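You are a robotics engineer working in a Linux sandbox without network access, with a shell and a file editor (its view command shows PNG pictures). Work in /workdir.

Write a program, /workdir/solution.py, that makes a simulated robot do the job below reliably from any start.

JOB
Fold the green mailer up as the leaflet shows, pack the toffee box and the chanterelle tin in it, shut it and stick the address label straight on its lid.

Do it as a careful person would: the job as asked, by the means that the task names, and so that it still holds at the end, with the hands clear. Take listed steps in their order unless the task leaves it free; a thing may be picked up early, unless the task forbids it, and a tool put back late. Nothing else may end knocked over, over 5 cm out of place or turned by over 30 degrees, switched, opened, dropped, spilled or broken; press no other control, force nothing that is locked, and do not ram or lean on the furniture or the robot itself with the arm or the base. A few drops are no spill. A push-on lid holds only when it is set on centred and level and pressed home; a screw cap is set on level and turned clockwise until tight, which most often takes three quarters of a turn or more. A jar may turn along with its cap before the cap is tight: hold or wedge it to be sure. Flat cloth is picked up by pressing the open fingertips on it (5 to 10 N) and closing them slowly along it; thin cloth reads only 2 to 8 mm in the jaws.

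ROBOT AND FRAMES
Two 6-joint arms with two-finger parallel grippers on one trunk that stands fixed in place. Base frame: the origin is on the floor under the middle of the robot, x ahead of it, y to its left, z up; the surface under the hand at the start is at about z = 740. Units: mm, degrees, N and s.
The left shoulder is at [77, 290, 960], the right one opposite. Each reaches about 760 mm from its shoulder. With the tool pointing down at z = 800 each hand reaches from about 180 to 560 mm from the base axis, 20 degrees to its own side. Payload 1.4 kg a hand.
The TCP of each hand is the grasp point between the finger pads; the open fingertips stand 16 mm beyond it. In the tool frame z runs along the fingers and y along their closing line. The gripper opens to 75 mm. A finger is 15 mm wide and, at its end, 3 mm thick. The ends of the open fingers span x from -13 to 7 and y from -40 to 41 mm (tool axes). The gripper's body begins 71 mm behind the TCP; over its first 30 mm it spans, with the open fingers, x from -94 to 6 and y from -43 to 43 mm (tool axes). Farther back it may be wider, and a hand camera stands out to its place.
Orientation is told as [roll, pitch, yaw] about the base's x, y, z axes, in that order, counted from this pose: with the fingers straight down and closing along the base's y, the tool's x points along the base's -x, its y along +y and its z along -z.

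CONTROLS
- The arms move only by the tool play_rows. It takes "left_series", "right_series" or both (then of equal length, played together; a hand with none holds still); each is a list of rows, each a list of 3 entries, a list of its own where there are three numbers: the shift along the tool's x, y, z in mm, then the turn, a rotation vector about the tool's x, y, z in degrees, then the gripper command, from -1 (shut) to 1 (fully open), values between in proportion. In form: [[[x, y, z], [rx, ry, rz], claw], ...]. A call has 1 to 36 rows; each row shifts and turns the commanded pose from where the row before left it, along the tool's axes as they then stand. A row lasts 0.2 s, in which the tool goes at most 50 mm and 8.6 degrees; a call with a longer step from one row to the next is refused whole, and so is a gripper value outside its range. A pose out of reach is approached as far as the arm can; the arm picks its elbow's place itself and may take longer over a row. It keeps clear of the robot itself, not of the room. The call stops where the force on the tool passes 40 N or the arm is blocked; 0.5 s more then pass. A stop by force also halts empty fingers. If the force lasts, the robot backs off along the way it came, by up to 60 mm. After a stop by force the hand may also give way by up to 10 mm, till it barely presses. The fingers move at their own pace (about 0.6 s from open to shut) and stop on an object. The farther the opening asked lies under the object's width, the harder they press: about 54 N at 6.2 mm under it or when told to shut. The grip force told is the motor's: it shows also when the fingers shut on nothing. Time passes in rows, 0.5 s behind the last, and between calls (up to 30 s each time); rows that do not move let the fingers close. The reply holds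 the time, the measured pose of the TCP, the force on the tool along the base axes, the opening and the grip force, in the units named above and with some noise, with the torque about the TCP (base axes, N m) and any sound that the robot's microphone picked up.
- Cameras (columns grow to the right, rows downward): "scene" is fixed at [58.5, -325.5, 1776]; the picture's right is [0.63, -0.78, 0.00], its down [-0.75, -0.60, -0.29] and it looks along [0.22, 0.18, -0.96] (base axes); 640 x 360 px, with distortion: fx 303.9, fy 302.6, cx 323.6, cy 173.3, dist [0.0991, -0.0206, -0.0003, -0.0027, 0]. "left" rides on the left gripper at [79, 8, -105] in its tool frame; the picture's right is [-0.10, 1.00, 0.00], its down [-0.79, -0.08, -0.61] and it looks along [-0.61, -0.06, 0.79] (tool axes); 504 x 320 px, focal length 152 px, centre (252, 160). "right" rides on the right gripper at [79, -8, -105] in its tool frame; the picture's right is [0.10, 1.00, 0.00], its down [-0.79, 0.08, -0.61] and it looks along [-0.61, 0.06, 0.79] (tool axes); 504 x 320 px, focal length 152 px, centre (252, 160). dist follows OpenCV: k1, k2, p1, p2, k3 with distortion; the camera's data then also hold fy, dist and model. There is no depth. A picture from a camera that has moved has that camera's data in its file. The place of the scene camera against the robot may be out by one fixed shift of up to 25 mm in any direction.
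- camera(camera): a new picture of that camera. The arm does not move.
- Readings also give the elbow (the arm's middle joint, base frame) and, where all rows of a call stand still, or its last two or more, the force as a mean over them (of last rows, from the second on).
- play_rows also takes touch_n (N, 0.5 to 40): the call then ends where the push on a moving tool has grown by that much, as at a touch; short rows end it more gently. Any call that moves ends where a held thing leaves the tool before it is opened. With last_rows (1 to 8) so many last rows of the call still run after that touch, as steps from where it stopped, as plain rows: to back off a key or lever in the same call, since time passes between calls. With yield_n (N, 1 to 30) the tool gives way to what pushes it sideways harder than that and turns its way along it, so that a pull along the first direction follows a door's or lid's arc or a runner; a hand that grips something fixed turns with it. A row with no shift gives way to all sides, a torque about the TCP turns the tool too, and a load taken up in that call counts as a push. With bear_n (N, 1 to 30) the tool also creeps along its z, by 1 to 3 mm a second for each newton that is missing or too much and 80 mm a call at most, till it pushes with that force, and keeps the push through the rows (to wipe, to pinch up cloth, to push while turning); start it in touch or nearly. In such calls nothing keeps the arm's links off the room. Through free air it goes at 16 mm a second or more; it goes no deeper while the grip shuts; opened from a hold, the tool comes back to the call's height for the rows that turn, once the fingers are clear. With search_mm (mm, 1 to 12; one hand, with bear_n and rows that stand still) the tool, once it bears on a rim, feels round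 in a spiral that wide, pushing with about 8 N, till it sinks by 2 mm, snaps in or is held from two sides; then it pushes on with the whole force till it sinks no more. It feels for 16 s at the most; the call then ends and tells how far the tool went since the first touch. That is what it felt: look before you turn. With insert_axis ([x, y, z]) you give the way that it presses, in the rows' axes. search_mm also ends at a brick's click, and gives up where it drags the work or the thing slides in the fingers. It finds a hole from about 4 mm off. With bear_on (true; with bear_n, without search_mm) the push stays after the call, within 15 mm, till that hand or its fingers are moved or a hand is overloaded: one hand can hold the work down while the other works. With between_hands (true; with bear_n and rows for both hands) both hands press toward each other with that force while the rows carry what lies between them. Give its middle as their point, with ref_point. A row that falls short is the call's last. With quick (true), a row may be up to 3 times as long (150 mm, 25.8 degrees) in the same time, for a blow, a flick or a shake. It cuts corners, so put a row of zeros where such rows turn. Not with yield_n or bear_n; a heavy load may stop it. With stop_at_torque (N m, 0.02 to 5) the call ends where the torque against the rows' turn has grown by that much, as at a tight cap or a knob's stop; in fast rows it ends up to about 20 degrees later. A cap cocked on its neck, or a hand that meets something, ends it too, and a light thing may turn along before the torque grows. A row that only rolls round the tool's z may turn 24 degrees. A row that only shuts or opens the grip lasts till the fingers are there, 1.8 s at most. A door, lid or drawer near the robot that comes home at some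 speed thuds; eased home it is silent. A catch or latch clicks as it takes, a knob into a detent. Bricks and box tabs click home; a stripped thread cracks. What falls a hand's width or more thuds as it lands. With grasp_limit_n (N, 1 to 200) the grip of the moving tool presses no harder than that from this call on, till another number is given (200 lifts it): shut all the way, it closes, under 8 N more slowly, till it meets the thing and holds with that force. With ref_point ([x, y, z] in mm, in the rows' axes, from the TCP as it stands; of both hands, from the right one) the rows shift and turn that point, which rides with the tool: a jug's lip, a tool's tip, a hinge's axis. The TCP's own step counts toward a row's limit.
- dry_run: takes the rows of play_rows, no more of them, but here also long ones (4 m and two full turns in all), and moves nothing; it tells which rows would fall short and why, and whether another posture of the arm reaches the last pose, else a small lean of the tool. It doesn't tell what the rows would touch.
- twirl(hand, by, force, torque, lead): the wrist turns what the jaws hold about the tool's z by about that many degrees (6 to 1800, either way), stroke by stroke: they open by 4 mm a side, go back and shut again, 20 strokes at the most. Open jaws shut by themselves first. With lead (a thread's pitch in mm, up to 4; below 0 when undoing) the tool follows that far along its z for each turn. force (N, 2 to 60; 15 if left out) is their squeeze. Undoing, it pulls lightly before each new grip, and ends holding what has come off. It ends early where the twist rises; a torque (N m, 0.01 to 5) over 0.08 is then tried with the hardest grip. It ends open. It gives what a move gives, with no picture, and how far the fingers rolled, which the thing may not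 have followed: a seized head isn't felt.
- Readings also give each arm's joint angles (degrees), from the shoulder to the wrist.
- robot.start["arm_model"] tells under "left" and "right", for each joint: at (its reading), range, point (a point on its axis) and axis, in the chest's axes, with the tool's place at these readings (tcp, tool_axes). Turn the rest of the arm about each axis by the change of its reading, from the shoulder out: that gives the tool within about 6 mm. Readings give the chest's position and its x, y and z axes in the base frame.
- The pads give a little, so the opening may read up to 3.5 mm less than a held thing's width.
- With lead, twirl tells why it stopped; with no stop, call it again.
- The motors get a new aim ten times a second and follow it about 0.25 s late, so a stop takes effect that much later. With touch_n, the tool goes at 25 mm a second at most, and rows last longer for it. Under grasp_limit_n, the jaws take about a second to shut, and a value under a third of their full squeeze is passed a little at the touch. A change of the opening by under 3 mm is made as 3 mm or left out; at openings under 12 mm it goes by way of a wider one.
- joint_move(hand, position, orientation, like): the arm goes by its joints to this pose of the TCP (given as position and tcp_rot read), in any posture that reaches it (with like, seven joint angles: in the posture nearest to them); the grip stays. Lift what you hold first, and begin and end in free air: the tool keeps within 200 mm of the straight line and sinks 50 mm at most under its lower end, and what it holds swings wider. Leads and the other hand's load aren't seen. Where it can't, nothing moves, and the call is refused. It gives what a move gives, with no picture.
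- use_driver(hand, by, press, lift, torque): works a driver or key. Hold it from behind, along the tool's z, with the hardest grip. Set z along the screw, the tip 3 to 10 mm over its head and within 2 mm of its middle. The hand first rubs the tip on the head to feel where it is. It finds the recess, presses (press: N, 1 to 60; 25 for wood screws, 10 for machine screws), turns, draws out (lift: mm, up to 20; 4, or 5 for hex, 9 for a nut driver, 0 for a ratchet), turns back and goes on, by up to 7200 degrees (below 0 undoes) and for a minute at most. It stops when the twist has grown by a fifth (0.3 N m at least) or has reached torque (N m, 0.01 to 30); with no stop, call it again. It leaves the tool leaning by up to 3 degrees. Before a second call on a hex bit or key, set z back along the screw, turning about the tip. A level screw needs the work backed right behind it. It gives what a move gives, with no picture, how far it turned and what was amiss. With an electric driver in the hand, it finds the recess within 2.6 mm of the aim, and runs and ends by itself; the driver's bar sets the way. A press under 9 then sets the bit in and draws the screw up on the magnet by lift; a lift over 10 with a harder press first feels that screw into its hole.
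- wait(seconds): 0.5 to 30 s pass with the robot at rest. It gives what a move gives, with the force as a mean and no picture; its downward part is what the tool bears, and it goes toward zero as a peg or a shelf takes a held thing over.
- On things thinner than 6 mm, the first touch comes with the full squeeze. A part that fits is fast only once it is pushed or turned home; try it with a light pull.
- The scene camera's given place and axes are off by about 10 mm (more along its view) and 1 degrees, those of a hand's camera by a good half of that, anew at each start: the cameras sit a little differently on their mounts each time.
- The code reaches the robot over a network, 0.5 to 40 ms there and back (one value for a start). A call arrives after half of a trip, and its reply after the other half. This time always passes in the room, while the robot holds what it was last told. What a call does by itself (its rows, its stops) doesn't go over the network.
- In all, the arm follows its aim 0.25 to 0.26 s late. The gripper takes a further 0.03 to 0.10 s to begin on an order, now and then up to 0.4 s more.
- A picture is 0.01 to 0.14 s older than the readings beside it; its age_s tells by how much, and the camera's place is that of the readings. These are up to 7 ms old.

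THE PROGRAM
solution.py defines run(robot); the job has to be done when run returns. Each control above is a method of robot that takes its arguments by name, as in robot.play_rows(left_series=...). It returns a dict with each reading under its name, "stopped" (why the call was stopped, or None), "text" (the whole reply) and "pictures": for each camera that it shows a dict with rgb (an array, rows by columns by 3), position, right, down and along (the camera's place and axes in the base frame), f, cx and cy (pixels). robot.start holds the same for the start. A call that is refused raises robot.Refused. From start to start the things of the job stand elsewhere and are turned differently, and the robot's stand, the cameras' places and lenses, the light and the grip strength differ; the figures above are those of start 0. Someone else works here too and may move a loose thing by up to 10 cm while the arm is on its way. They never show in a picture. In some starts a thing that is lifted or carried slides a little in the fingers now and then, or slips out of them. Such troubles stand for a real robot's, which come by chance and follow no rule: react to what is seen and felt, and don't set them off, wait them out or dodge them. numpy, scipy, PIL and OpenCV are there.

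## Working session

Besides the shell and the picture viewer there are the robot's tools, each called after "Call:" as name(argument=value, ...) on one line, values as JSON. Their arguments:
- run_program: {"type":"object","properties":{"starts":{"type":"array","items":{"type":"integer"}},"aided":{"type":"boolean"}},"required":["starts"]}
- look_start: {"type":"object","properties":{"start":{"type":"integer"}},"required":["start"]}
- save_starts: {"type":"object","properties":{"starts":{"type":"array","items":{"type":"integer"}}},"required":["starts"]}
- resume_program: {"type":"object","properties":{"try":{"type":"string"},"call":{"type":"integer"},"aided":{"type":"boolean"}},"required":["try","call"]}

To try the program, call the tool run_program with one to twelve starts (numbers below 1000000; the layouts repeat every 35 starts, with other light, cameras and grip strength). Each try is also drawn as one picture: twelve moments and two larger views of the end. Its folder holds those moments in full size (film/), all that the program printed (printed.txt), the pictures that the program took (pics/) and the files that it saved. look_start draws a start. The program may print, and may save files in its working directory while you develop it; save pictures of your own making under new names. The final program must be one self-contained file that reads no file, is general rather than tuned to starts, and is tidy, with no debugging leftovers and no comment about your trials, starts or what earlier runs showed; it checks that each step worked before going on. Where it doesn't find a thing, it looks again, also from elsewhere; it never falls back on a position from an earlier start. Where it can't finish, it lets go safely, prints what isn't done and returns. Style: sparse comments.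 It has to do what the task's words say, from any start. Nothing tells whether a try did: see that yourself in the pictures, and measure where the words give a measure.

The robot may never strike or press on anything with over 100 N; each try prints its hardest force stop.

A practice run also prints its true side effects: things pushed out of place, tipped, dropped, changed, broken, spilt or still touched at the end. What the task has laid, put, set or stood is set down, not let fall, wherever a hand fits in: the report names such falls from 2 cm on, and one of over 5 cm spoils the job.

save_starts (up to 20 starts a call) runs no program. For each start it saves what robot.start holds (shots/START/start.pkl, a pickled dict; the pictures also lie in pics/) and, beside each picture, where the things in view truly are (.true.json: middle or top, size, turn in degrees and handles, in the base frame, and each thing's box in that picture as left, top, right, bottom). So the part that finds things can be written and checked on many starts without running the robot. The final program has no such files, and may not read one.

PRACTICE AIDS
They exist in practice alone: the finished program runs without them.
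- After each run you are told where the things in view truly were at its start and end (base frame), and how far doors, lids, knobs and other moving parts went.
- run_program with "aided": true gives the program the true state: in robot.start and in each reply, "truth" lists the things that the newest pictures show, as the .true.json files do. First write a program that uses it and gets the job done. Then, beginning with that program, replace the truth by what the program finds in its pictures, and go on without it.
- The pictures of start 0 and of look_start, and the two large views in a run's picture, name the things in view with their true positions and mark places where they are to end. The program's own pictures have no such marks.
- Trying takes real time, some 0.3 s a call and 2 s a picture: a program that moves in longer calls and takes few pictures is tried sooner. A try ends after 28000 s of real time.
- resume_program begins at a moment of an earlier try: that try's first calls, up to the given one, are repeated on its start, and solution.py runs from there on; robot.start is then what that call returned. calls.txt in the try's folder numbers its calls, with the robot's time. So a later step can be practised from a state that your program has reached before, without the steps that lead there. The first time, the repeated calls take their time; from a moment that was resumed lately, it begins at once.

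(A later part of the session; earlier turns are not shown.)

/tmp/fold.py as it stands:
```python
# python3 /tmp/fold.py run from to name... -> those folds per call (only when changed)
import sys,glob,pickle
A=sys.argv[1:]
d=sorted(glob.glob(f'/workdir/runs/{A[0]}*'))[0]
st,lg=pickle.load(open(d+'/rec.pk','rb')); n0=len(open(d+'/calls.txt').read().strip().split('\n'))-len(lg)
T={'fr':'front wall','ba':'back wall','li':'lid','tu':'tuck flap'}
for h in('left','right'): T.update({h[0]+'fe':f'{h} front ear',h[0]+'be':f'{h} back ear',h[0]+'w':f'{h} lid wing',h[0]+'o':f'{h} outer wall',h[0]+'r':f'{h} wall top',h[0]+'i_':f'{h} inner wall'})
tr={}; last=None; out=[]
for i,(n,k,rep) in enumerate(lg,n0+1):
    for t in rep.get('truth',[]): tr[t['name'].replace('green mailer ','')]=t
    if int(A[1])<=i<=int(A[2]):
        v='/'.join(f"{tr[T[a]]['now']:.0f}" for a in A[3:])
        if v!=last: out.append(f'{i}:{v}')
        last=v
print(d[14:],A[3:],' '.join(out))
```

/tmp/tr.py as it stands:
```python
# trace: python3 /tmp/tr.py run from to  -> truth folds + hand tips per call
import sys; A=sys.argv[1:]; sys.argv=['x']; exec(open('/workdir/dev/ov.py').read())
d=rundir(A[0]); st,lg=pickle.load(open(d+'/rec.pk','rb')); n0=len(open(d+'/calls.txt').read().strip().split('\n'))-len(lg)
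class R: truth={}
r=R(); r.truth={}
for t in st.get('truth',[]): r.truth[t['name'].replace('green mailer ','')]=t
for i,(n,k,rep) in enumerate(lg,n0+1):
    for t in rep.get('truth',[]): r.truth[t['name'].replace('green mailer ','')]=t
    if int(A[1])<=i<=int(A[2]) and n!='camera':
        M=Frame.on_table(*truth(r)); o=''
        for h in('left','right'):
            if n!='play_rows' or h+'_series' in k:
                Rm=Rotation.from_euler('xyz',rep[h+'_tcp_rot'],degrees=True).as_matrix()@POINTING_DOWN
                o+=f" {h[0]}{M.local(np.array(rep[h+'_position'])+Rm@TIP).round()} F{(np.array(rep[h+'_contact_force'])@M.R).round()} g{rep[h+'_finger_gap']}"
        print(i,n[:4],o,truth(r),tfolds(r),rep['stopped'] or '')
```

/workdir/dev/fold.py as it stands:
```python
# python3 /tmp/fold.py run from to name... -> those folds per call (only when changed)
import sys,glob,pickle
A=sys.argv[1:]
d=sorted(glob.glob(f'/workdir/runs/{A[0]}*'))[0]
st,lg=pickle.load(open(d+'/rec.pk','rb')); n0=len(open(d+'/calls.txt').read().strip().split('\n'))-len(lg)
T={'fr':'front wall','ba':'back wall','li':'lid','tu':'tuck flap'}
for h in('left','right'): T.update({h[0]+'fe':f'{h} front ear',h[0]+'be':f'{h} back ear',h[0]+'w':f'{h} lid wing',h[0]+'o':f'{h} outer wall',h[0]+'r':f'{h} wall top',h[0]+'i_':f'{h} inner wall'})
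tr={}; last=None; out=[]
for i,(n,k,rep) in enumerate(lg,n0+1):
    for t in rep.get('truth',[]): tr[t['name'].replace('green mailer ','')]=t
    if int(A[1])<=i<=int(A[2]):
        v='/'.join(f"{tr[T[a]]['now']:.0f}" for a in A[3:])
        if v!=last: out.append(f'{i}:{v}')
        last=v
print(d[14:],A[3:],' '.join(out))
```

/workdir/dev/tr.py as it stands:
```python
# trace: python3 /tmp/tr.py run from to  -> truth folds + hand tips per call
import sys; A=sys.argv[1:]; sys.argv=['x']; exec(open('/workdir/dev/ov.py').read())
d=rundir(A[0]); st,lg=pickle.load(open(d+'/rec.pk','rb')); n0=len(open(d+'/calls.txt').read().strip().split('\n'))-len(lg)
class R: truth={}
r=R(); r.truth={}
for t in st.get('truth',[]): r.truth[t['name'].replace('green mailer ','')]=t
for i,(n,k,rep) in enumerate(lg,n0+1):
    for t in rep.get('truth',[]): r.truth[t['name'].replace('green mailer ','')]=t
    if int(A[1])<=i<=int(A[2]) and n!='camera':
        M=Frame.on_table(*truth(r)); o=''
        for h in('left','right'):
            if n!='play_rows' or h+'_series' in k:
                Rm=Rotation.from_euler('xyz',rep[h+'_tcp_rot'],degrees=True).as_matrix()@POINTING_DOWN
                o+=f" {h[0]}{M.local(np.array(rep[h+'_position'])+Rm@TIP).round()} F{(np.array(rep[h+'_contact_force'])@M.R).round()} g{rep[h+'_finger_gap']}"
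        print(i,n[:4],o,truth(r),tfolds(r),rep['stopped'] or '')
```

```bash
cd /workdir; python3 /tmp/fold.py 086_start2 130 400 fr ba li lo lr li_ lbe; grep "== 6" -A26 runs/086_start26/log.txt | cut -c1-220; python3 /tmp/tr.py 086_start26 186 196 | cut -c1-230;  python3 /tmp/tr.py 086_start29 205 250 | cut -c1-200 | grep -v " wait" | sed -n 1,40p
```

```text
086_start2 ['fr', 'ba', 'li', 'lo', 'lr', 'li_', 'lbe'] 130:82/-0/-0/0/0/-0/0 133:82/94/6/0/0/-0/0 134:82/106/4/0/0/-0/0 135:82/115/-9/0/0/-0/0 136:82/127/-25/0/0/-0/0 137:82/137/-38/0/0/-0/-3 138:82/142/-44/0/0/-0/-14 139:82/146/-49/0/0/-0/-25 140:82/149/-52/0/0/-0/-34 141:82/151/-55/0/0/-0/-43 142:82/152/-56/0/0/-0/-46 143:82/154/-59/0/0/-0/-56 144:82/87/-32/0/0/-0/-30 146:81/87/-32/0/0/-0/-30 154:90/84/-32/0/0/-0/-30 155:88/84/-32/0/0/-0/-30 158:88/79/-32/0/0/-0/-30 166:89/79/-32/0/0/-0/-30 168:86/79/-32/0/0/-0/-30 173:90/79/-32/0/0/-0/-30 174:90/78/-32/0/0/-0/-30 175:90/78/-32/0/0/-0/-29 177:90/78/-32/0/0/-0/134 178:90/78/-32/0/0/-0/135 179:90/78/-32/0/0/-0/79 189:90/92/-32/0/0/-0/90 191:90/88/-32/0/0/-0/79 194:89/87/-32/0/0/-0/79 196:90/86/-32/5/2/2/79 197:89/86/-32/90/63/12/90 198:90/86/-32/90/70/32/90 199:89/83/-32/90/73/107/90 202:89/83/-32/90/73/106/90 215:90/83/-32/90/72/106/90 218:90/83/-32/90/60/120/90 220:90/83/-32/51/40/69/81 223:89/83/-32/51/40/69/81 225:89/82/-32/50/40/68/80 228:90/82/-32/53/38/46/81 229:90/82/-32/53/38/46/80 231:89/82/-32/51/31/50/79 232:90/82/-32/45/34/20/79
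== 6 fold the left side wall
 [183] look True [381. -24. -16.] d [ 1. -2. -0.] err [-6. -4. -1.] [(104, 0.82)] fr90/88 ba77/79 li-35/-37 tu5/8 lfe85/81 rfe84/79 lbe85/80 rbe90/84
 [184] l  off [2.2 0.2 3.1] F [ 0. -0. -2.] felt [ 0. -1. 10.] gap 1.8
 [188] look True [380. -22. -16.] d [-1.  2. -0.] err [-7. -2. -1.] [(160, 0.92)] fr89/88 ba91/91 li-35/-37 tu5/8 lfe85/81 rfe84/79 lbe85/80 rbe89/84
 [189] r  off [ 3.1 -0.5  1.9] F [0. 0. 2.] felt [ 1.  1. -2.] gap 2.0
 [191] r  off [-0.6 -3.9 -0.4] F [ 0.  0. -8.] felt [-3. -5.  9.] gap 2.0
 [193] l  off [1.8 0.  1. ] F [ 0.  1. -3.] felt [ 0. -0.  3.] gap 74.6
  > 194 ['heard: click, click', 'stopped in row 12 (right hand): the force on the tool passed its limit at 40 N (the readings are from after the stop); the commanded pose is now the measured on']
 [194] l FAILED off [ 4.9 -2.3 11.8] F [ 0.  0. -2.] felt [ 3. -3. -1.] gap 8.6
!! [194] Setback: the left hand was stopped.
 [202] look True [378. -22. -15.] d [-2. -1.  0.] err [-6. -2. -1.] [(216, 0.65), (216, 0.65)] fr91/89 ba87/88 li-36/-36 tu5/8 lfe85/90 rfe83/79 lbe85/90 rbe89/83
 [205] look True [378. -21. -16.] d [ 0.  2. -0.] err [-6. -1. -2.] [(187, 0.65), (186, 0.7)] fr89/89 ba87/88 li-36/-36 tu5/8 lfe85/90 rfe83/79 lbe84/90 rbe88/83
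 [206] r  off [-3.6 -1.9 -2.3] F [ 0.  0. -8.] felt [-2. -2.  4.] gap 2.0
 [208] look False [378. -21. -16.] d [0. 0. 0.] err [-2. -2. -1.] [(52, 0.59), (9, 0.08)] fr90/90 ba87/88 li-36/-37 tu5/8 lfe85/90 rfe83/79 lbe84/90 rbe88/83
 [210] look False [378. -21. -16.] d [0. 0. 0.] err [-2. -2. -1.] [(69, 0.57), (15, 0.18), (8, 0.11)] fr90/90 ba87/88 li-36/-37 tu5/8 lfe85/90 rfe83/79 lbe84/90 rbe88/83
 [212] look True [373. -19. -16.] d [-5.  2. -1.] err [-7.  0. -1.] [(108, 0.67), (8, 0.14), (63, 0.41)] fr90/90 ba86/88 li-38/-37 tu5/8 lfe85/90 rfe83/79 lbe84/90 rbe88/83
 [214] look False [373. -19. -16.] d [0. 0. 0.] err [-7.  0. -1.] [(57, 0.6), (19, 0.13)] fr90/90 ba86/88 li-38/-37 tu5/8 lfe85/90 rfe83/79 lbe84/90 rbe88/83
 [215] l  off [ 1.4 -2.5  2. ] F [ 0. -0. -2.] felt [ 3. -3.  6.] gap 8.6
 [219] look True [375. -18. -16.] d [2. 1. 0.] err [-5.  1. -1.] [(116, 0.7), (30, 0.2)] fr89/90 ba90/88 li-38/-37 tu4/8 lfe85/90 rfe83/79 lbe84/90 rbe88/83
 [220] r  off [-1.6  1.2  0.7] F [0. 0. 2.] felt [ 1.  0. -3.] gap 2.0
 [222] r  off [-4.4 -3.  -2.2] F [ 0.  0. -8.] felt [-2. -2.  7.] gap 2.0
 [224] l  off [-5.7  4.8 -3.5] F [ 0.  1. -3.] felt [-1.  1.  1.] gap 74.0
 [225] l  off [-5.1 -2.3  1. ] F [ 0.  0. -2.] felt [-4. -0. 14.] gap 8.4
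 [227] r  off [-4.2 -2.7 -2.5] F [ 0.  0. -8.] felt [-0. -1.  8.] gap 2.0
!! [229] Setback: the wall's tabs did not click home.
## 6 FAIL @229 225s [380. -21. -15.] fr90 ba88 li-37 tu8 lfe90 lbe90 lo90 lr82 li98 rfe79 rbe83  
186 play  l[ 22.  94. 103.] F[-0. -0. -2.] g29.8 [387. -20. -15.] fr88 ba91 li-37 tu8 lfe81 lbe80 rfe79 rbe84 
187 play  l[ -2. 246.  55.] F[-5. -2.  0.] g0.0 [387. -20. -15.] fr88 ba91 li-37 tu8 lfe81 lbe80 rfe79 rbe84 
189 play  r[-58. -45.  38.] F[ 1.  1. -2.] g2.0 [383. -16. -14.] fr88 ba90 li-37 tu8 lfe81 lbe80 rfe79 rbe84 ro4 
190 play  l[  8. 214.  14.] F[ 3.  5. -2.] g0.0 [382. -19. -14.] fr89 ba90 li-37 tu8 lfe81 lbe80 lo1 rfe79 rbe84 ro4 
191 play  r[-59. -43.  31.] F[-2. -6.  9.] g2.0 [381. -20. -15.] fr89 ba90 li-37 tu8 lfe81 lbe80 lo7 lr4 li4 rfe79 rbe84 
192 play  l[ 2. 89. 78.] F[ 3. -1.  2.] g74.6 [381. -20. -15.] fr89 ba84 li-37 tu8 lfe90 lbe90 lo90 lr58 li14 rfe79 rbe84 
193 play  l[ 2. 88. 61.] F[ 0. -0.  3.] g74.6 [381. -20. -15.] fr89 ba84 li-37 tu8 lfe90 lbe90 lo90 lr83 li12 rfe79 rbe84 
194 play  l[ 2. 92. 23.] F[ 4. -2. -1.] g8.6 [384. -20. -15.] fr88 ba85 li-37 tu8 lfe90 lbe90 lo90 lr80 li100 rfe79 rbe83 stopped in row 12 (right hand): the force on the tool passed its limit at 40 N (the readings are from after 
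195 play  l[ 1. 92. 22.] F[-1.  1.  1.] g33.6 [384. -20. -15.] fr89 ba88 li-37 tu8 lfe90 lbe90 lo90 lr80 li99 rfe79 rbe83 
196 play  l[-28.  93.  88.] F[ 1.  0. -2.] g33.6 [384. -20. -14.] fr89 ba88 li-37 tu8 lfe90 lbe90 lo90 lr80 li99 rfe79 rbe83 
206 play  l[-29.  67.  12.] F[ 4.  9. -1.] g0.0 [440. 136.  -2.] fr90 ba79 li-40 tu8 lfe135 lbe78 rfe79 rbe85 
208 play  l[ -7. 151.  47.] F[-1. -1. -2.] g0.0 [440. 135.  -2.] fr90 ba79 li-40 tu8 lfe78 lbe78 rfe79 rbe85 
210 play  l[ 37.  89. 113.] F[-1.  1.  2.] g44.5 [440. 135.  -2.] fr90 ba79 li-40 tu8 lfe78 lbe78 rfe79 rbe85 
212 play  l[18. 88. 48.] F[ 1. -0.  6.] g1.9 [440. 135.  -2.] fr90 ba91 li-40 tu8 lfe78 lbe90 rfe79 rbe85 
214 play  l[ 23.  88. 110.] F[-0. -1. -3.] g30.0 [440. 136.  -2.] fr90 ba91 li-40 tu8 lfe78 lbe78 rfe79 rbe85 
215 play  l[ -5. 248.  42.] F[-4. -3.  1.] g0.0 [440. 136.  -2.] fr90 ba91 li-40 tu8 lfe78 lbe78 rfe79 rbe85 
217 play  r[-52. -57.  30.] F[ 2.  2. -1.] g2.3 [441. 137.  -2.] fr89 ba90 li-40 tu8 lfe78 lbe78 rfe79 rbe85 ro5 
218 play  l[ -7. 213.   1.] F[ 3.  3. -1.] g0.0 [442. 134.  -2.] fr89 ba90 li-40 tu8 lfe78 lbe78 rfe79 rbe85 ro5 
219 play  r[-55. -55.  24.] F[-2. -6. 10.] g2.3 [442. 132.  -2.] fr90 ba89 li-40 tu8 lfe78 lbe78 lo6 lr4 li3 rfe79 rbe85 
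220 play  l[-7. 83. 82.] F[-2.  1.  2.] g74.1 [443. 133.  -2.] fr89 ba89 li-40 tu8 lfe90 lbe90 lo90 lr61 li14 rfe79 rbe85 
221 play  l[-8. 81. 67.] F[-0.  0.  4.] g74.1 [443. 133.  -2.] fr89 ba82 li-40 tu8 lfe90 lbe90 lo90 lr72 li25 rfe79 rbe85 
222 play  l[-7. 88. 22.] F[-7.  1. 21.] g8.4 [443. 133.  -2.] fr89 ba84 li-40 tu8 lfe90 lbe90 lo90 lr74 li107 rfe79 rbe85 
224 play  r[-54. -55.  24.] F[-0. -1.  9.] g2.3 [443. 133.  -2.] fr89 ba84 li-40 tu8 lfe90 lbe90 lo90 lr74 li107 rfe79 rbe85 
225 play  l[-16.  88.  92.] F[-0. -1. -2.] g40.3 [443. 133.  -2.] fr89 ba84 li-40 tu8 lfe90 lbe90 lo90 lr73 li106 rfe79 rbe85 
226 play  l[-14.  87. 102.] F[-1. -1.  1.] g0.0 [442. 134.  -1.] fr90 ba84 li-40 tu8 lfe90 lbe90 lo90 lr81 li99 rfe79 rbe84 
227 play  r[ -64. -100.  100.] F[ 3.  2. -1.] g36.1 [442. 134.  -1.] fr90 ba88 li-40 tu8 lfe90 lbe90 lo90 lr81 li99 rfe79 rbe84 
228 play  l[-14.  87.  99.] F[ 4. -1. -1.] g44.5 [442. 134.  -1.] fr90 ba88 li-40 tu8 lfe90 lbe90 lo90 lr81 li99 rfe79 rbe84 
231 play  l[-3. 86. 37.] F[-3.  4.  6.] g8.7 [442. 130.  -1.] fr90 ba88 li-40 tu8 lfe90 lbe90 lo90 lr81 li100 rfe79 rbe84 
232 play  r[ -75. -295.  170.] F[5. 2. 0.] g74.9 [442. 130.  -1.] fr90 ba88 li-40 tu8 lfe90 lbe90 lo90 lr81 li100 rfe79 rbe84 
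233 play  l[-3. 92. 37.] F[ 4. -2.  7.] g8.7 [400. 189.  -1.] fr90 ba88 li-40 tu8 lfe90 lbe90 lo90 lr80 li100 rfe79 rbe84 
234 play  r[  -9. -244.   43.] F[-0. -0.  2.] g0.0 [400. 189.  -1.] fr90 ba88 li-40 tu8 lfe90 lbe90 lo90 lr80 li100 rfe79 rbe84 
236 play  l[-1. 93. 38.] F[-2. -1.  1.] g8.7 [400. 198.  -1.] fr90 ba88 li-40 tu8 lfe90 lbe90 lo90 lr80 li101 rfe79 rbe84 
237 play  r[  -1. -223.    3.] F[-3. -2.  1.] g0.0 [401. 199.  -1.] fr90 ba88 li-40 tu8 lfe90 lbe90 lo90 lr80 li101 rfe79 rbe84 
238 play  l[-1. 89. 36.] F[2. 4. 8.] g8.7 [398. 197.   0.] fr90 ba88 li-40 tu8 lfe90 lbe90 lo90 lr80 li100 rfe79 rbe84 ro3 rr2 ri1 
239 play  r[   2. -101.   56.] F[ 0. -0.  2.] g74.1 [398. 197.   0.] fr88 ba88 li-40 tu8 lfe90 lbe90 lo90 lr80 li100 rfe89 rbe89 ro86 rr94 ri13 
240 play  r[   7. -101.   16.] F[-4. -4. 15.] g8.7 [397. 194.  -1.] fr88 ba88 li-40 tu8 lfe90 lbe90 lo90 lr80 li100 rfe90 rbe90 ro90 rr81 ri100 
242 play  l[-2. 89. 36.] F[1. 2. 7.] g8.7 [397. 194.  -1.] fr88 ba88 li-40 tu8 lfe90 lbe90 lo90 lr80 li100 rfe90 rbe90 ro90 rr81 ri100 
243 play  r[  -4. -104.   84.] F[-5. -7. -0.] g39.5 [397. 194.  -1.] fr88 ba88 li-40 tu8 lfe90 lbe90 lo90 lr80 li100 rfe90 rbe90 ro90 rr81 ri98 
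244 play  r[  -6. -104.   93.] F[3. 5. 1.] g0.0 [397. 194.  -1.] fr88 ba88 li-40 tu8 lfe90 lbe90 lo90 lr80 li100 rfe90 rbe90 ro90 rr81 ri98 
245 play  r[ -71. -328.  172.] F[ 4.  3. -0.] g74.9 [397. 194.  -1.] fr89 ba88 li-40 tu8 lfe90 lbe90 lo90 lr80 li100 rfe90 rbe90 ro90 rr81 ri98 
246 play  l[-1. 88. 37.] F[-1.  3.  3.] g8.7 [396. 163.  -1.] fr89 ba88 li-40 tu8 lfe90 lbe90 lo90 lr80 li101 rfe90 rbe90 ro90 rr81 ri98 
247 play  l[-10.  93. 102.] F[-0. -1. -1.] g44.8 [396. 163.  -1.] fr89 ba89 li-40 tu8 lfe90 lbe90 lo90 lr79 li100 rfe90 rbe90 ro90 rr81 ri98 
248 play  l[141. 303. 102.] F[-7. -2. -0.] g74.9 [396. 163.  -1.] fr89 ba89 li-40 tu8 lfe90 lbe90 lo90 lr79 li100 rfe90 rbe90 ro90 rr81 ri98 
250 play  l[139. 304.  15.] F[ 0. -1.  1.] g74.9 [396. 163.  -1.] fr89 ba89 li-40 tu8 lfe90 lbe90 lo90 lr79 li100 rfe90 rbe90 ro90 rr81 ri98 
```

```bash
cd /workdir; grep "== 6" -A16 runs/086_start2/log.txt | cut -c1-220; python3 /tmp/tr.py 086_start2 196 203 | cut -c1-230; grep -n "def scan_fold" -A22 src/b_vision.py; grep -n "def fit_card" -B2 -A50 src/b_vision.py
```

```text
== 6 fold the left side wall
 [188] look True [392. -53. -10.] d [ 0. -4. -1.] err [-15.  -3.   0.] [(88, 0.74), (8, 0.17)] fr90/90 ba76/78 li-31/-32 tu5/7 lfe85/79 rfe85/79 lbe85/79 rbe87/80
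 [189] l  off [ 0.9  1.8 -2.3] F [ 0. -0. -2.] felt [ 2. -2.  6.] gap 2.0
 [193] look True [393. -49. -10.] d [0. 4. 0.] err [-14.   1.   0.] [(175, 0.93)] fr91/90 ba88/88 li-32/-32 tu5/7 lfe85/79 rfe85/79 lbe85/79 rbe86/80
 [194] r  off [1.  0.3 0.7] F [0. 0. 2.] felt [ 4.  1. -3.] gap 2.2
 [196] r  off [-3.1 -4.9 -2.6] F [ 0.  0. -8.] felt [-2. -5. 11.] gap 2.2
 [198] l  off [-1.   2.2 -2.3] F [ 0.  1. -3.] felt [-1.  1.  5.] gap 73.9
 [199] l  off [ 1.  -1.9  3. ] F [ 0.  0. -2.] felt [-3.  0. 17.] gap 8.4
 [201] r  off [-1.5 -4.5 -2.8] F [ 0.  0. -8.] felt [-0. -0.  8.] gap 2.2
!! [203] Setback: the wall's tabs did not click home.
 [211] look True [399. -52. -10.] d [ 7. -4. -1.] err [-11.   1.   1.] [(337, 0.85)] fr89/89 ba82/83 li-32/-32 tu5/7 lfe83/90 rfe85/79 lbe84/90 rbe84/80 lo91/90
 [214] look True [399. -52. -11.] d [-1.  0. -0.] err [-11.   1.   0.] [(242, 0.86)] fr89/89 ba83/83 li-31/-32 tu3/7 lfe83/90 rfe85/79 lbe84/90 rbe82/80 lo90/90
 [215] r  off [-3.  -3.6 -3.2] F [ 0.  0. -8.] felt [1. 1. 6.] gap 2.2
 [217] look True [393. -55. -11.] d [-6. -3. -0.] err [-14.  -2.   0.] [(64, 0.89)] fr90/90 ba84/83 li-34/-32 tu3/7 lfe86/90 rfe85/79 lbe85/90 rbe86/80 lo90/90
 [218] l  off [ 8.6 -1.6  4.5] F [ 0. -0. -2.] felt [-1. -1. 13.] gap 8.1
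 [222] look True [394. -48. -10.] d [1. 8. 0.] err [-13.   5.   1.] [(90, 0.82)] fr90/90 ba84/83 li-33/-32 tu5/7 lfe86/87 rfe85/79 lbe85/81 rbe85/80 lo90/51
 [223] r  off [ 1.7 -0.5  0.7] F [0. 0. 2.] felt [ 1.  1. -1.] gap 2.2
196 play  r[-62. -45.  30.] F[-1. -5. 11.] g2.2 [408. -55. -11.] fr90 ba86 li-32 tu7 lfe79 lbe79 lo5 lr2 li2 rfe79 rbe80 
197 play  l[-9. 84. 81.] F[ 4. -2.  2.] g73.9 [409. -54. -11.] fr89 ba86 li-32 tu7 lfe90 lbe90 lo90 lr63 li12 rfe79 rbe80 
198 play  l[-10.  83.  67.] F[-1.  1.  5.] g73.9 [409. -54. -11.] fr90 ba86 li-32 tu7 lfe90 lbe90 lo90 lr70 li32 rfe79 rbe80 
199 play  l[-7. 83. 24.] F[-3. -0. 17.] g8.4 [410. -53. -11.] fr89 ba83 li-32 tu7 lfe90 lbe90 lo90 lr73 li107 rfe79 rbe80 
200 wait  l[-7. 83. 24.] F[-3. -0. 17.] g8.4 r[-62. -47.  30.] F[-0. -2.  9.] g2.2 [410. -53. -11.] fr89 ba83 li-32 tu7 lfe90 lbe90 lo90 lr73 li107 rfe79 rbe80 
201 play  r[-62. -47.  30.] F[-0. -0.  8.] g2.2 [410. -53. -11.] fr89 ba83 li-32 tu7 lfe90 lbe90 lo90 lr73 li107 rfe79 rbe80 
202 play  l[-20.  89.  92.] F[-3.  1. -2.] g40.6 [410. -53. -11.] fr89 ba83 li-32 tu7 lfe90 lbe90 lo90 lr73 li106 rfe79 rbe80 
203 play  l[-20.  87. 102.] F[ 3. -1.  0.] g0.0 [410. -53. -11.] fr89 ba83 li-32 tu7 lfe90 lbe90 lo90 lr73 li106 rfe79 rbe80 
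266:def scan_fold(views, frame, folds, name, angles):
267-    """The angle of one fold that best covers the green; the expected one where the views cannot tell."""
268-    def score(angle):
269-        cover = sum(view.overlap(frame, {**folds, name: angle}) for view in views)
270-        return cover - 1.5 * min(abs(angle - folds[name]), 40)
271-    return max([folds[name], *angles], key=score)
272-
273-
274-GOODS = {"toffee box": (110, 45, 18), "chanterelle tin": (90, 52, 18)}
275-
276-
277-def coloured(view, name):
278-    red, green, blue = np.moveaxis(view.log, -1, 0)
279-    if name == "toffee box":
280-        return (red - green > 0.35) & (red - blue > 0.2) & (green - blue < 0.3) & (red > -1.5)
281-    return (green - blue > 0.24) & (red - green > -0.03) & (red - green < 0.55) & (red > -0.9)
282-
283-
284-def find_good(views, name):
285-    """Its footprint is where the coloured outline, cast on its top and on the table, overlaps."""
286-    length, width, height = GOODS[name]
287-    best = (28, None)
288-    for view in views:
250-
251-
252:def fit_card(views, place, folds):
253-    """Place and fold angles from the edges, with the number and share of rim points that agree."""
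254-    names = [name for name in folds if name.split()[-1] not in ("ridge", "inner")]
255-
256-    def angles(x):
257-        return {**folds, **dict(zip(names, x[3:]))}
258-
259-    match = card_matcher(views, lambda x: panel_frames(Frame.on_table(*x[:3]), angles(x)))
260-    x, count, _ = fit_edges(match, [*place, *(folds[name] for name in names)],
261-                            [12, 12, 5] + [7] * len(names), (12, 9, 6, 4, 3, 2))
262-    agree = np.concatenate([view.agrees(panel_frames(Frame.on_table(*x[:3]), angles(x))) for view in views])
263-    return x[:3], angles(x), count, agree.sum() / max(len(agree), 1)
264-
265-
266-def scan_fold(views, frame, folds, name, angles):
267-    """The angle of one fold that best covers the green; the expected one where the views cannot tell."""
268-    def score(angle):
269-        cover = sum(view.overlap(frame, {**folds, name: angle}) for view in views)
270-        return cover - 1.5 * min(abs(angle - folds[name]), 40)
271-    return max([folds[name], *angles], key=score)
272-
273-
274-GOODS = {"toffee box": (110, 45, 18), "chanterelle tin": (90, 52, 18)}
275-
276-
277-def coloured(view, name):
278-    red, green, blue = np.moveaxis(view.log, -1, 0)
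279-    if name == "toffee box":
280-        return (red - green > 0.35) & (red - blue > 0.2) & (green - blue < 0.3) & (red > -1.5)
281-    return (green - blue > 0.24) & (red - green > -0.03) & (red - green < 0.55) & (red > -0.9)
282-
283-
284-def find_good(views, name):
285-    """Its footprint is where the coloured outline, cast on its top and on the table, overlaps."""
286-    length, width, height = GOODS[name]
287-    best = (28, None)
288-    for view in views:
289-        mask = cv2.morphologyEx(coloured(view, name).astype(np.uint8), cv2.MORPH_CLOSE, np.ones((5, 5)))
290-        for contour in cv2.findContours(mask, cv2.RETR_EXTERNAL, cv2.CHAIN_APPROX_NONE)[0]:
291-            rim = contour[:, 0].astype(float)
292-            if len(rim) < 30 or (rim < 1).any() or (rim > view.size - 2).any():
293-                continue
294-            hull = cv2.convexHull(contour)[:, 0].astype(float)
295-            area, shape = cv2.intersectConvexConvex(*(view.on_plane(hull, z)[:, :2].astype(np.float32) for z in (0, height)))
296-            if area < 0.6 * length * width:
297-                continue
298-            (x, y), (a, b), angle = cv2.minAreaRect(shape)
299-            error = abs(max(a, b) - length) + abs(min(a, b) - width) + norm(view.camera.origin - (x, y, TABLE)) / 40
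300-            error += 5 * view.sample(view.hidden, rim, 0).any()
301-            if error < best[0] and 170 < x < 800 and -350 < y < 750:
302-                best = error, Frame.on_table(x, y, angle + 90 * (b > a))
```

```bash
cd /workdir; sed -n 1,175p src/b_vision.py
```

```text
# -------------------------------------------------------------- the mailer
# Its frame: origin under the middle of the floor, x toward the lid, y to the left.

HALF_DEPTH, HALF_WIDTH, WALL = 56.5, 93, 61
LID_DEPTH, LID_HALF_WIDTH, LID_HEIGHT = 110.5, 82.5, 64
TUCK_HINGE, TUCK = 228, 52


def mailer_panels():
    """name: (parent, point on the hinge, hinge axis, outline in the flat blank)"""
    def both(half):
        return half + [(x, -y) for x, y in half[::-1]]

    panels = {
        "floor": (None, None, None, both([(-56.5, 93), (56.5, 93)])),
        "front": ("floor", (-56.5, 0), Y, both([(-117.5, 90), (-56.5, 90)])),
        "back": ("floor", (56.5, 0), -Y, both([(56.5, 90), (117.5, 90)])),
        "lid": ("back", (117.5, 0), -Y, both([(117.5, 82.5), (228, 82.5)])),
        "tuck": ("lid", (228, 0), -Y, both([(228, 78), (262, 78), (271, 75.5), (277.5, 69), (280, 60)])),
    }
    ear = [(59, 90), (59, 140.5), (99.5, 140.5), (114.5, 115.5), (114.5, 90)]
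    wing = [(119.5, 82.5), (122.5, 96), (129.5, 108), (144, 122.5), (163, 133), (201.5, 133), (218.5, 82.5)]
    for hand, s in (("left ", 1), ("right ", -1)):
        for name, parent, hinge, outline in (
                ("front ear", "front", 90, [(-x, y) for x, y in ear]),
                ("back ear", "back", 90, ear),
                ("wing", "lid", 82.5, wing),
                ("outer", "floor", 93, [(-57, 93), (57, 93), (57, 154), (-57, 154)]),
                ("ridge", hand + "outer", 154, [(-53.5, 154), (53.5, 154), (53.5, 161), (-53.5, 161)]),
                ("inner", hand + "ridge", 161, [(-53.5, 161), (53.5, 161), (51.5, 220.5), (-51.5, 220.5)])):
            panels[hand + name] = (parent, (0, s * hinge), s * X, [(x, s * y) for x, y in outline])
    return panels


PANELS = mailer_panels()


def lifted(points, z):
    return np.c_[points, np.broadcast_to(z, len(points))].astype(float)


def border(outline, spacing=6):
    """Points along an outline, and its direction at each."""
    corners = np.array(outline, float)
    points, directions = [], []
    for a, b in zip(corners, np.roll(corners, -1, 0)):
        n = max(1, int(norm(b - a) / spacing))
        points.append(a + (b - a) * ((np.arange(n) + 0.5) / n)[:, None])
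        directions.append(np.tile((b - a) / norm(b - a), (n, 1)))
    return np.vstack(points), np.vstack(directions)


def interior(outline, spacing=24):
    corners = np.array(outline, np.float32)
    points = grid(*[np.linspace(a + 3, b - 3, int((b - a) / spacing) + 1) for a, b in zip(corners.min(0), corners.max(0))])
    return points[[cv2.pointPolygonTest(corners, tuple(map(float, p)), False) > 0 for p in points]]


BORDERS = {name: border(panel[3]) for name, panel in PANELS.items()}
INTERIORS = {name: interior(panel[3]) for name, panel in PANELS.items()}
SLABS = {name: np.vstack([lifted(panel[3], z) for z in (-1.5, 1.5)]) for name, panel in PANELS.items()}


def panel_frames(frame, folds):
    frames = {"floor": frame.sub((0, 0, 1.5))}
    for name, (parent, hinge, axis, _) in list(PANELS.items())[1:]:
        frames[name] = frames[parent]
        if folds.get(name):
            R, point = turn(axis, folds[name]), vec(*hinge, 0)
            frames[name] = Frame(frames[parent].world(point - R @ point), frames[parent].R @ R)
    return frames


def card_points(frame, folds, rim=True):
    return np.vstack([f.world(lifted(BORDERS[name][0][::2] if rim else INTERIORS[name], 0))
                      for name, f in panel_frames(frame, folds).items()])


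# ------------------------------------------------------------------ vision

class View:
    """A picture from a hand's camera."""

    def __init__(self, hands, arm):
        picture = hands.robot.camera(camera=arm.name)["pictures"][arm.name]
        told = camera_frame(picture)
        R = told.R @ arm.seat.R.T
        self.arm, self.joints = arm, arm.inverse(told.origin - R @ arm.seat.origin, R)[0]
        self.focal, self.centre = picture["f"], vec(picture["cx"], picture["cy"]) - 0.5
        self.rgb = cv2.GaussianBlur(picture["rgb"].astype(np.float32), (0, 0), 0.7)
        self.red = self.rgb[..., 0]
        self.size = vec(*self.red.shape[::-1])
        self.locate()
        self.hidden = cv2.dilate(self.paint(arm.hull()[:6] + hands.other(arm).hull()), np.ones((5, 5), np.uint8)) > 0
        # Colours are told against the table's, which takes out the light and the camera's cast.
        seen = self.rgb[~self.hidden & (self.paint([block([200, 620], [-450, 450], [TABLE])]) > 0)]
        if arm.table is not None:
            ratio = np.log((seen + 6) / (arm.table + 6))
            seen = seen[(np.ptp(ratio, axis=1) < 0.1) & (ratio[:, 0] > -0.5)]
        self.table = np.median(seen[seen[:, 0] >= np.percentile(seen[:, 0], 70)], axis=0) if len(seen) > 500 else arm.table
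        arm.table = self.table if arm.table is None else arm.table
        self.log = np.log((self.rgb + 6) / (self.table + 6))
        self.green = self.log[..., 1] - self.log[..., 0]
        self.card = np.where(self.green > 0.33, 1.0, np.where(self.red > 0.35 * self.table[0], -1.0, 0.0))
        self.card[self.hidden & (self.card < 0)] = 0

    def locate(self):
        hand = self.arm.true_pose(self.joints)
        seat, mount = self.arm.seat, self.arm.mount
        self.in_hand = Frame(seat.origin + mount[:3], turn(mount[3:]) @ seat.R)
        self.camera = Frame(hand.p + hand.R @ self.in_hand.origin, hand.R @ self.in_hand.R)

    def pixels(self, points, camera=None):
        q = (camera or self.camera).local(points)
        return q[..., :2] / np.maximum(q[..., 2:], 10) * self.focal + self.centre

    def on_plane(self, pixels, height):
        rays = lifted((pixels - self.centre) / self.focal, 1) @ self.camera.R.T
        return self.camera.origin + rays * (TABLE + height - self.camera.origin[2]) / np.minimum(rays[:, 2:], -0.05)

    @staticmethod
    def sample(image, pixels, order=1):
        return map_coordinates(image, [pixels[..., 1], pixels[..., 0]], order=order, cval=0)

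    def paint(self, parts, scale=1):
        """Mask of convex parts, each given by its corners."""
        mask = np.zeros((self.size[::-1] * scale).astype(int), np.uint8)
        for part in parts:
            if self.camera.local(part)[:, 2].max() > 20:
                corners = np.clip((self.pixels(part) + 0.5) * scale - 0.5, -9000, 9000) * 16
                cv2.fillConvexPoly(mask, cv2.convexHull(corners.astype(np.int32)), 1, shift=4)
        return mask

    def overlap(self, frame, folds):
        mask = self.paint([f.world(SLABS[name]) for name, f in panel_frames(frame, folds).items()])
        return self.card[mask > 0].sum()

    def silhouette(self, frames):
        """Points of the card's rim that stand against the background, with their normals in the picture."""
        mask = self.paint([f.world(SLABS[name]) for name, f in frames.items()], 2)
        points, normals = {}, [np.zeros((0, 2))]
        for name, (along, direction) in BORDERS.items():
            under, over, onward = (self.pixels(frames[name].world(lifted(p, z)))
                                   for p, z in ((along, -1.5), (along, 1.5), (along + direction, 1.5)))
            n = (onward - over)[:, ::-1] * (1, -1) / (norm(onward - over)[:, None] + 1e-9)
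            n *= np.sign(((over - over.mean(0)) * n).sum(1))[:, None]
            upper = ((over - under) * n).sum(1) > 0
            q = np.where(upper[:, None], over, under)
            good = (q > 3).all(1) & (q < self.size - 4).all(1) & (self.sample(self.hidden, q, 0) == 0)
            for distance in (-2.5, 1.2, 2.5, 4):
                good &= (self.sample(mask, (q + n * distance + 0.25) * 2) > 0) == (distance < 0)
            if good.any():
                points[name] = lifted(along, np.where(upper, 1.5, -1.5))[good]
                normals.append(n[good])
        return points, np.vstack(normals)

    def agrees(self, frames):
        """For each point of the card's rim, whether there is green inside it and none outside."""
        points, normals = self.silhouette(frames)
        q = self.pixels(np.vstack([np.zeros((0, 3))] + [frames[name].world(p) for name, p in points.items()]))
        return (self.sample(self.green, q - 3 * normals) > 0.33) & (self.sample(self.green, q + 3 * normals) < 0.33)

    def whiteness(self, label):
        """The share of a label's place that is white, as far as it is in sight."""
        q = self.pixels(label.world(block(np.arange(-25, 50, 5), np.arange(-30, 31, 5), [0])))
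        white = self.sample(self.red, q)[self.sample(~self.hidden, q, 0) > 0] > 0.55 * self.table[0]
        return white.sum() / max(len(white), 1)

    def edges(self, q, normals, reach, label=False):
        """How far along its normal the edge lies from each point, and whether one is there."""
        t = np.arange(-reach - 3, reach + 3.01, 0.5)
        line = q[:, None] + normals[:, None] * t[None, :, None]
        red = self.sample(self.red, line) / self.table[0]
        if label:
            inside, red = red[:, 2:-10] > 0.55, -red
```

```bash
cd /workdir; cat /tmp/sub.py; cat /tmp/dry.py; cat /tmp/pl.py; cat /tmp/drag.py; cat /tmp/sum.py; cat dev/build.py; grep -h "gap [3-9]" runs/075*/log.txt runs/079*/log.txt runs/078*/log.txt 2>/dev/null | tail -12 | cut -c1-150
```

```text
def sub(f,a,b):
    f='/workdir/src/'+[n for n in __import__('os').listdir('/workdir/src') if n.startswith(f)][0]
    s=open(f).read(); assert s.count(a)==1,(f,a,s.count(a)); open(f,'w').write(s.replace(a,b))
# dry run of Job with truth instead of vision
import sys,os,json; os.makedirs('/tmp/mock',exist_ok=True); os.chdir('/tmp/mock'); sys.path.insert(0,'/workdir/dev')
exec(open('/workdir/dev/harness.py').read()); from mock2 import Mock
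def dry(st,last=99,first=1):
    r=Rec(Mock(st)); J=Job(r); T={}
    for f in glob.glob(f'/workdir/shots/{st}/pics/*.true.json'):
        for t in json.load(open(f))['things']: T[t['name']]=t
    l=T['address label']; m=T['green mailer']; J.mailer=Frame.on_table(*m['centre'][:2],m['yaw']+90); J.label=Frame.on_table(*l['centre'][:2],l['yaw']+90,75)
    J.goods={n:Frame.on_table(*T[n]['centre'][:2],T[n]['yaw']) for n in GOODS}
    near=np.clip(min(min(g.origin[0] for g in J.goods.values())-70,l['centre'][0]-70,m['centre'][0]-90),170,315)
    J.site=Site(J.arms,J.label,np.array([[-1,0,near],[0,1,-l['centre'][1]-820]]),J.mailer); f=f'/tmp/mock/plan{st}.pk'
    if os.path.exists(f): J.places=pickle.load(open(f,'rb'))
    else:
        J.places={}; p=None
        for n,s in STAGES.items(): J.places[n]=p=J.site.choose(s,p)
        J.places['nudging']=J.site.choose(NUDGING,J.places['front wall'])
        pickle.dump(J.places,open(f,'wb'))
    J.hands.travel({a:BASE.put(SURVEY[-1:],a.side) for a in J.hands.arms})
    Bench.look=lambda s,*a,**k:True; Job.see_good=lambda s,n:True; Job.see_label=lambda s:True; Job.in_box=lambda s,n:True; Job.see_lid=lambda s:0; View.whiteness=lambda s,l:.4; main.expect=lambda c,t:c or t.startswith(('the jaws','the wall','the label','the tuck')) or 'slipped' in t or print('EXPECT',t); main.ONE_PLY=main.TWO_PLY=None
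    Job.lift_flap=lambda s,k:(s.approach(k),s.play(k,[p._replace(force=0*Z) for p in k.poses]))
    _fly=Bench.fly
    def fly(s,side,goal):
        a=s.arms[side]; pts=s.obstacles(side); tr=[]; r.r.hook=lambda m:tr.append(Pose(m.pose[a.name][0]+m.pose[a.name][1]@TIP,m.pose[a.name][1],m.gap[a.name],None)); n=r.n
        _fly(s,side,goal); r.r.hook=None; c=[clearance(p,pts) for p in tr]
        if min(c)<8: print(f'   fly {a.name} n={n} rows {len(tr)} c {c[0]:.0f} {min(c):.0f} {c[-1]:.0f} ->',s.mailer.local(goal.p).round())
    J.fly=fly.__get__(J); _sl=J.slide
    def slide(n,spot): print('   slide',n[:3],J.goods[n].origin[:2],spot[:2]); _sl(n,spot)
    _in=J.hands.go_both; LEGS=[]
    J.hands.go_both=lambda p,step:(len(p[J.hands.left])>4 and LEGS.append(len(p[J.hands.left])),_in(p,step))[1]
    J.slide=slide; _sh=J.shove; J.shove=lambda p:(print('   shove',J.mailer.place,p),_sh(p)); out=f'{st} near {near:.0f}:'
    for i,(what,step) in list(enumerate(J.steps()))[first:last+1]:
        t0=time.time()
        try: step()
        except Setback as e: print('  SETBACK',st,what,e); break
        out+=f' {i}@{r.n}/{time.time()-t0:.0f}s'
    print(out,[tuple(int(x) for x in p) for p in [J.places[k] for k in('nudging','front wall','back wall','right ears')]],[round(J.site.rate(stage_moves({**STAGES,'nudging':NUDGING}[n]),{**STAGES,'nudging':NUDGING}[n].folds,p[None])[0]) for n,p in J.places.items()],J.peeling(),'legs',LEGS,'rows',sum(max(len(k.get('left_series',[])),len(k.get('right_series',[]))) for _,k,_ in r.log),flush=True)
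for st in sys.argv[1:]: dry(int(st))
import sys,os,json; os.makedirs('/tmp/mock',exist_ok=True); os.chdir('/tmp/mock'); sys.path.insert(0,'/workdir/dev')
exec(open('/workdir/dev/harness.py').read()); from mock2 import Mock
def mk(st):
    r=Rec(Mock(st)); J=Job(r); T={}
    for f in glob.glob(f'/workdir/shots/{st}/pics/*.true.json'):
        for t in json.load(open(f))['things']: T[t['name']]=t
    l=T['address label']; m=T['green mailer']; J.mailer=Frame.on_table(*m['centre'][:2],m['yaw']+90); J.label=Frame.on_table(*l['centre'][:2],l['yaw']+90,75)
    J.goods={n:Frame.on_table(*T[n]['centre'][:2],T[n]['yaw']) for n in GOODS}
    near=np.clip(min(min(g.origin[0] for g in J.goods.values())-70,l['centre'][0]-70,m['centre'][0]-90),170,315)
    J.site=Site(J.arms,J.label,np.array([[-1,0,near],[0,1,-l['centre'][1]-820]]),J.mailer); return J
# offline: legs and scores of the drag for each layout
exec(open('/tmp/pl.py').read())
for st in map(int,sys.argv[1:]):
    J=mk(st); f=f'/tmp/mock/nud{st}.pk'
    if os.path.exists(f): goal=pickle.load(open(f,'rb'))
    else:
        p=J.site.choose(STAGES['front wall']); goal=J.site.choose(NUDGING,p); pickle.dump(goal,open(f,'wb'))
    o=f'{st} {J.mailer.place.round()} -> {goal}:'
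    for _ in range(6):
        if near(J.mailer.place,goal,14,5): break
        route=J.site.route(J.mailer.place,goal,{},[])
        spun=np.abs(route[:,2]-route[0,2]); legs=[route[spun<=m] for m in (105,85,65,45,20)]
        options=[(*J.press_points(leg),leg) for leg in {len(l):l for l in legs}.values()]
        s,pts,leg=max(options,key=lambda o:min(o[0],8)+abs(o[2][-1,2]-route[0,2])/20)
        o+=f' [{s:.0f} {leg[-1,2]-leg[0,2]:.0f}deg n{len(leg)} d{norm(pts[1]-pts[-1]):.0f}]'
        J.mailer=Frame.on_table(*leg[-1])
    print(o,flush=True)
import sys,glob,re
A=sys.argv[1:]
D=sorted(glob.glob('/workdir/runs/*'))[-int(A[0]):] if len(A[0])<3 else [d for a in A for d in glob.glob(f'/workdir/runs/{a}*')]
for d in D:
    try: L=open(d+'/log.txt').read().split('\n')
    except: print(d,'no log'); continue
    ok=[l for l in L if l.startswith('##')]
    print('=====',d[14:],' '.join(l.split()[1]+l.split()[3] for l in ok),sum(int(l.split()[4][:-1]) for l in ok),'s')
    for l in L:
        if l.startswith('!!') or 'FAILED' in l or (l.startswith('  >') and 'heard: click' not in l): print('  ',l[:170])
    if ok: print('  ',ok[-1][:230])
import glob
s=''.join(open(f).read() for f in sorted(glob.glob('/workdir/src/*.py')))
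open('/workdir/main.py','w').write(s.rstrip()+'\n')
 [186] l  off [-2.8 -5.2 -2.6] F [ 0.  0. -6.] felt [-3.  1.  4.] gap 8.7
 [197] l  off [-1.2  2.4 -0.5] F [ 0.  0. -2.] felt [-4.  4.  3.] gap 44.7
 [198] l  off [-1.6  1.5  0.2] F [ 0.  0. -2.] felt [ 0.  0. -1.] gap 54.7
 [209] l  off [-0.7  0.5  0.7] F [ 0.  0. -2.] felt [ 2. -3.  5.] gap 51.5
 [210] l  off [-0.9  0.2  1.1] F [ 0.  0. -2.] felt [ 1. -1.  2.] gap 62.5
 [228] l  off [ 1.1  7.  -6.3] F [ 2. -0. -8.] felt [-5.  7.  9.] gap 3.6
 [233] r  off [ 0.8 -6.2 -0.9] F [ 2. -0. -8.] felt [-6. -3. 10.] gap 4.2
 [236] l  off [ 5.2  4.1 -5.6] F [ 2. -0. -8.] felt [ 3. -2.  3.] gap 3.3
 [223] l  off [5.6 4.8 0.2] F [ 4. -0. -4.] felt [-3.  3.  4.] gap 56.9
 [228] l  off [ 2.5  7.  -5.5] F [ 2. -0. -8.] felt [-0.  9. 10.] gap 3.3
 [233] r  off [ 2.7 -5.7 -0.8] F [ 2. -0. -8.] felt [-6. -7. 13.] gap 4.3
 [236] l  off [ 4.5  3.  -5.3] F [ 2. -0. -8.] felt [-2. -1.  5.] gap 3.1
```

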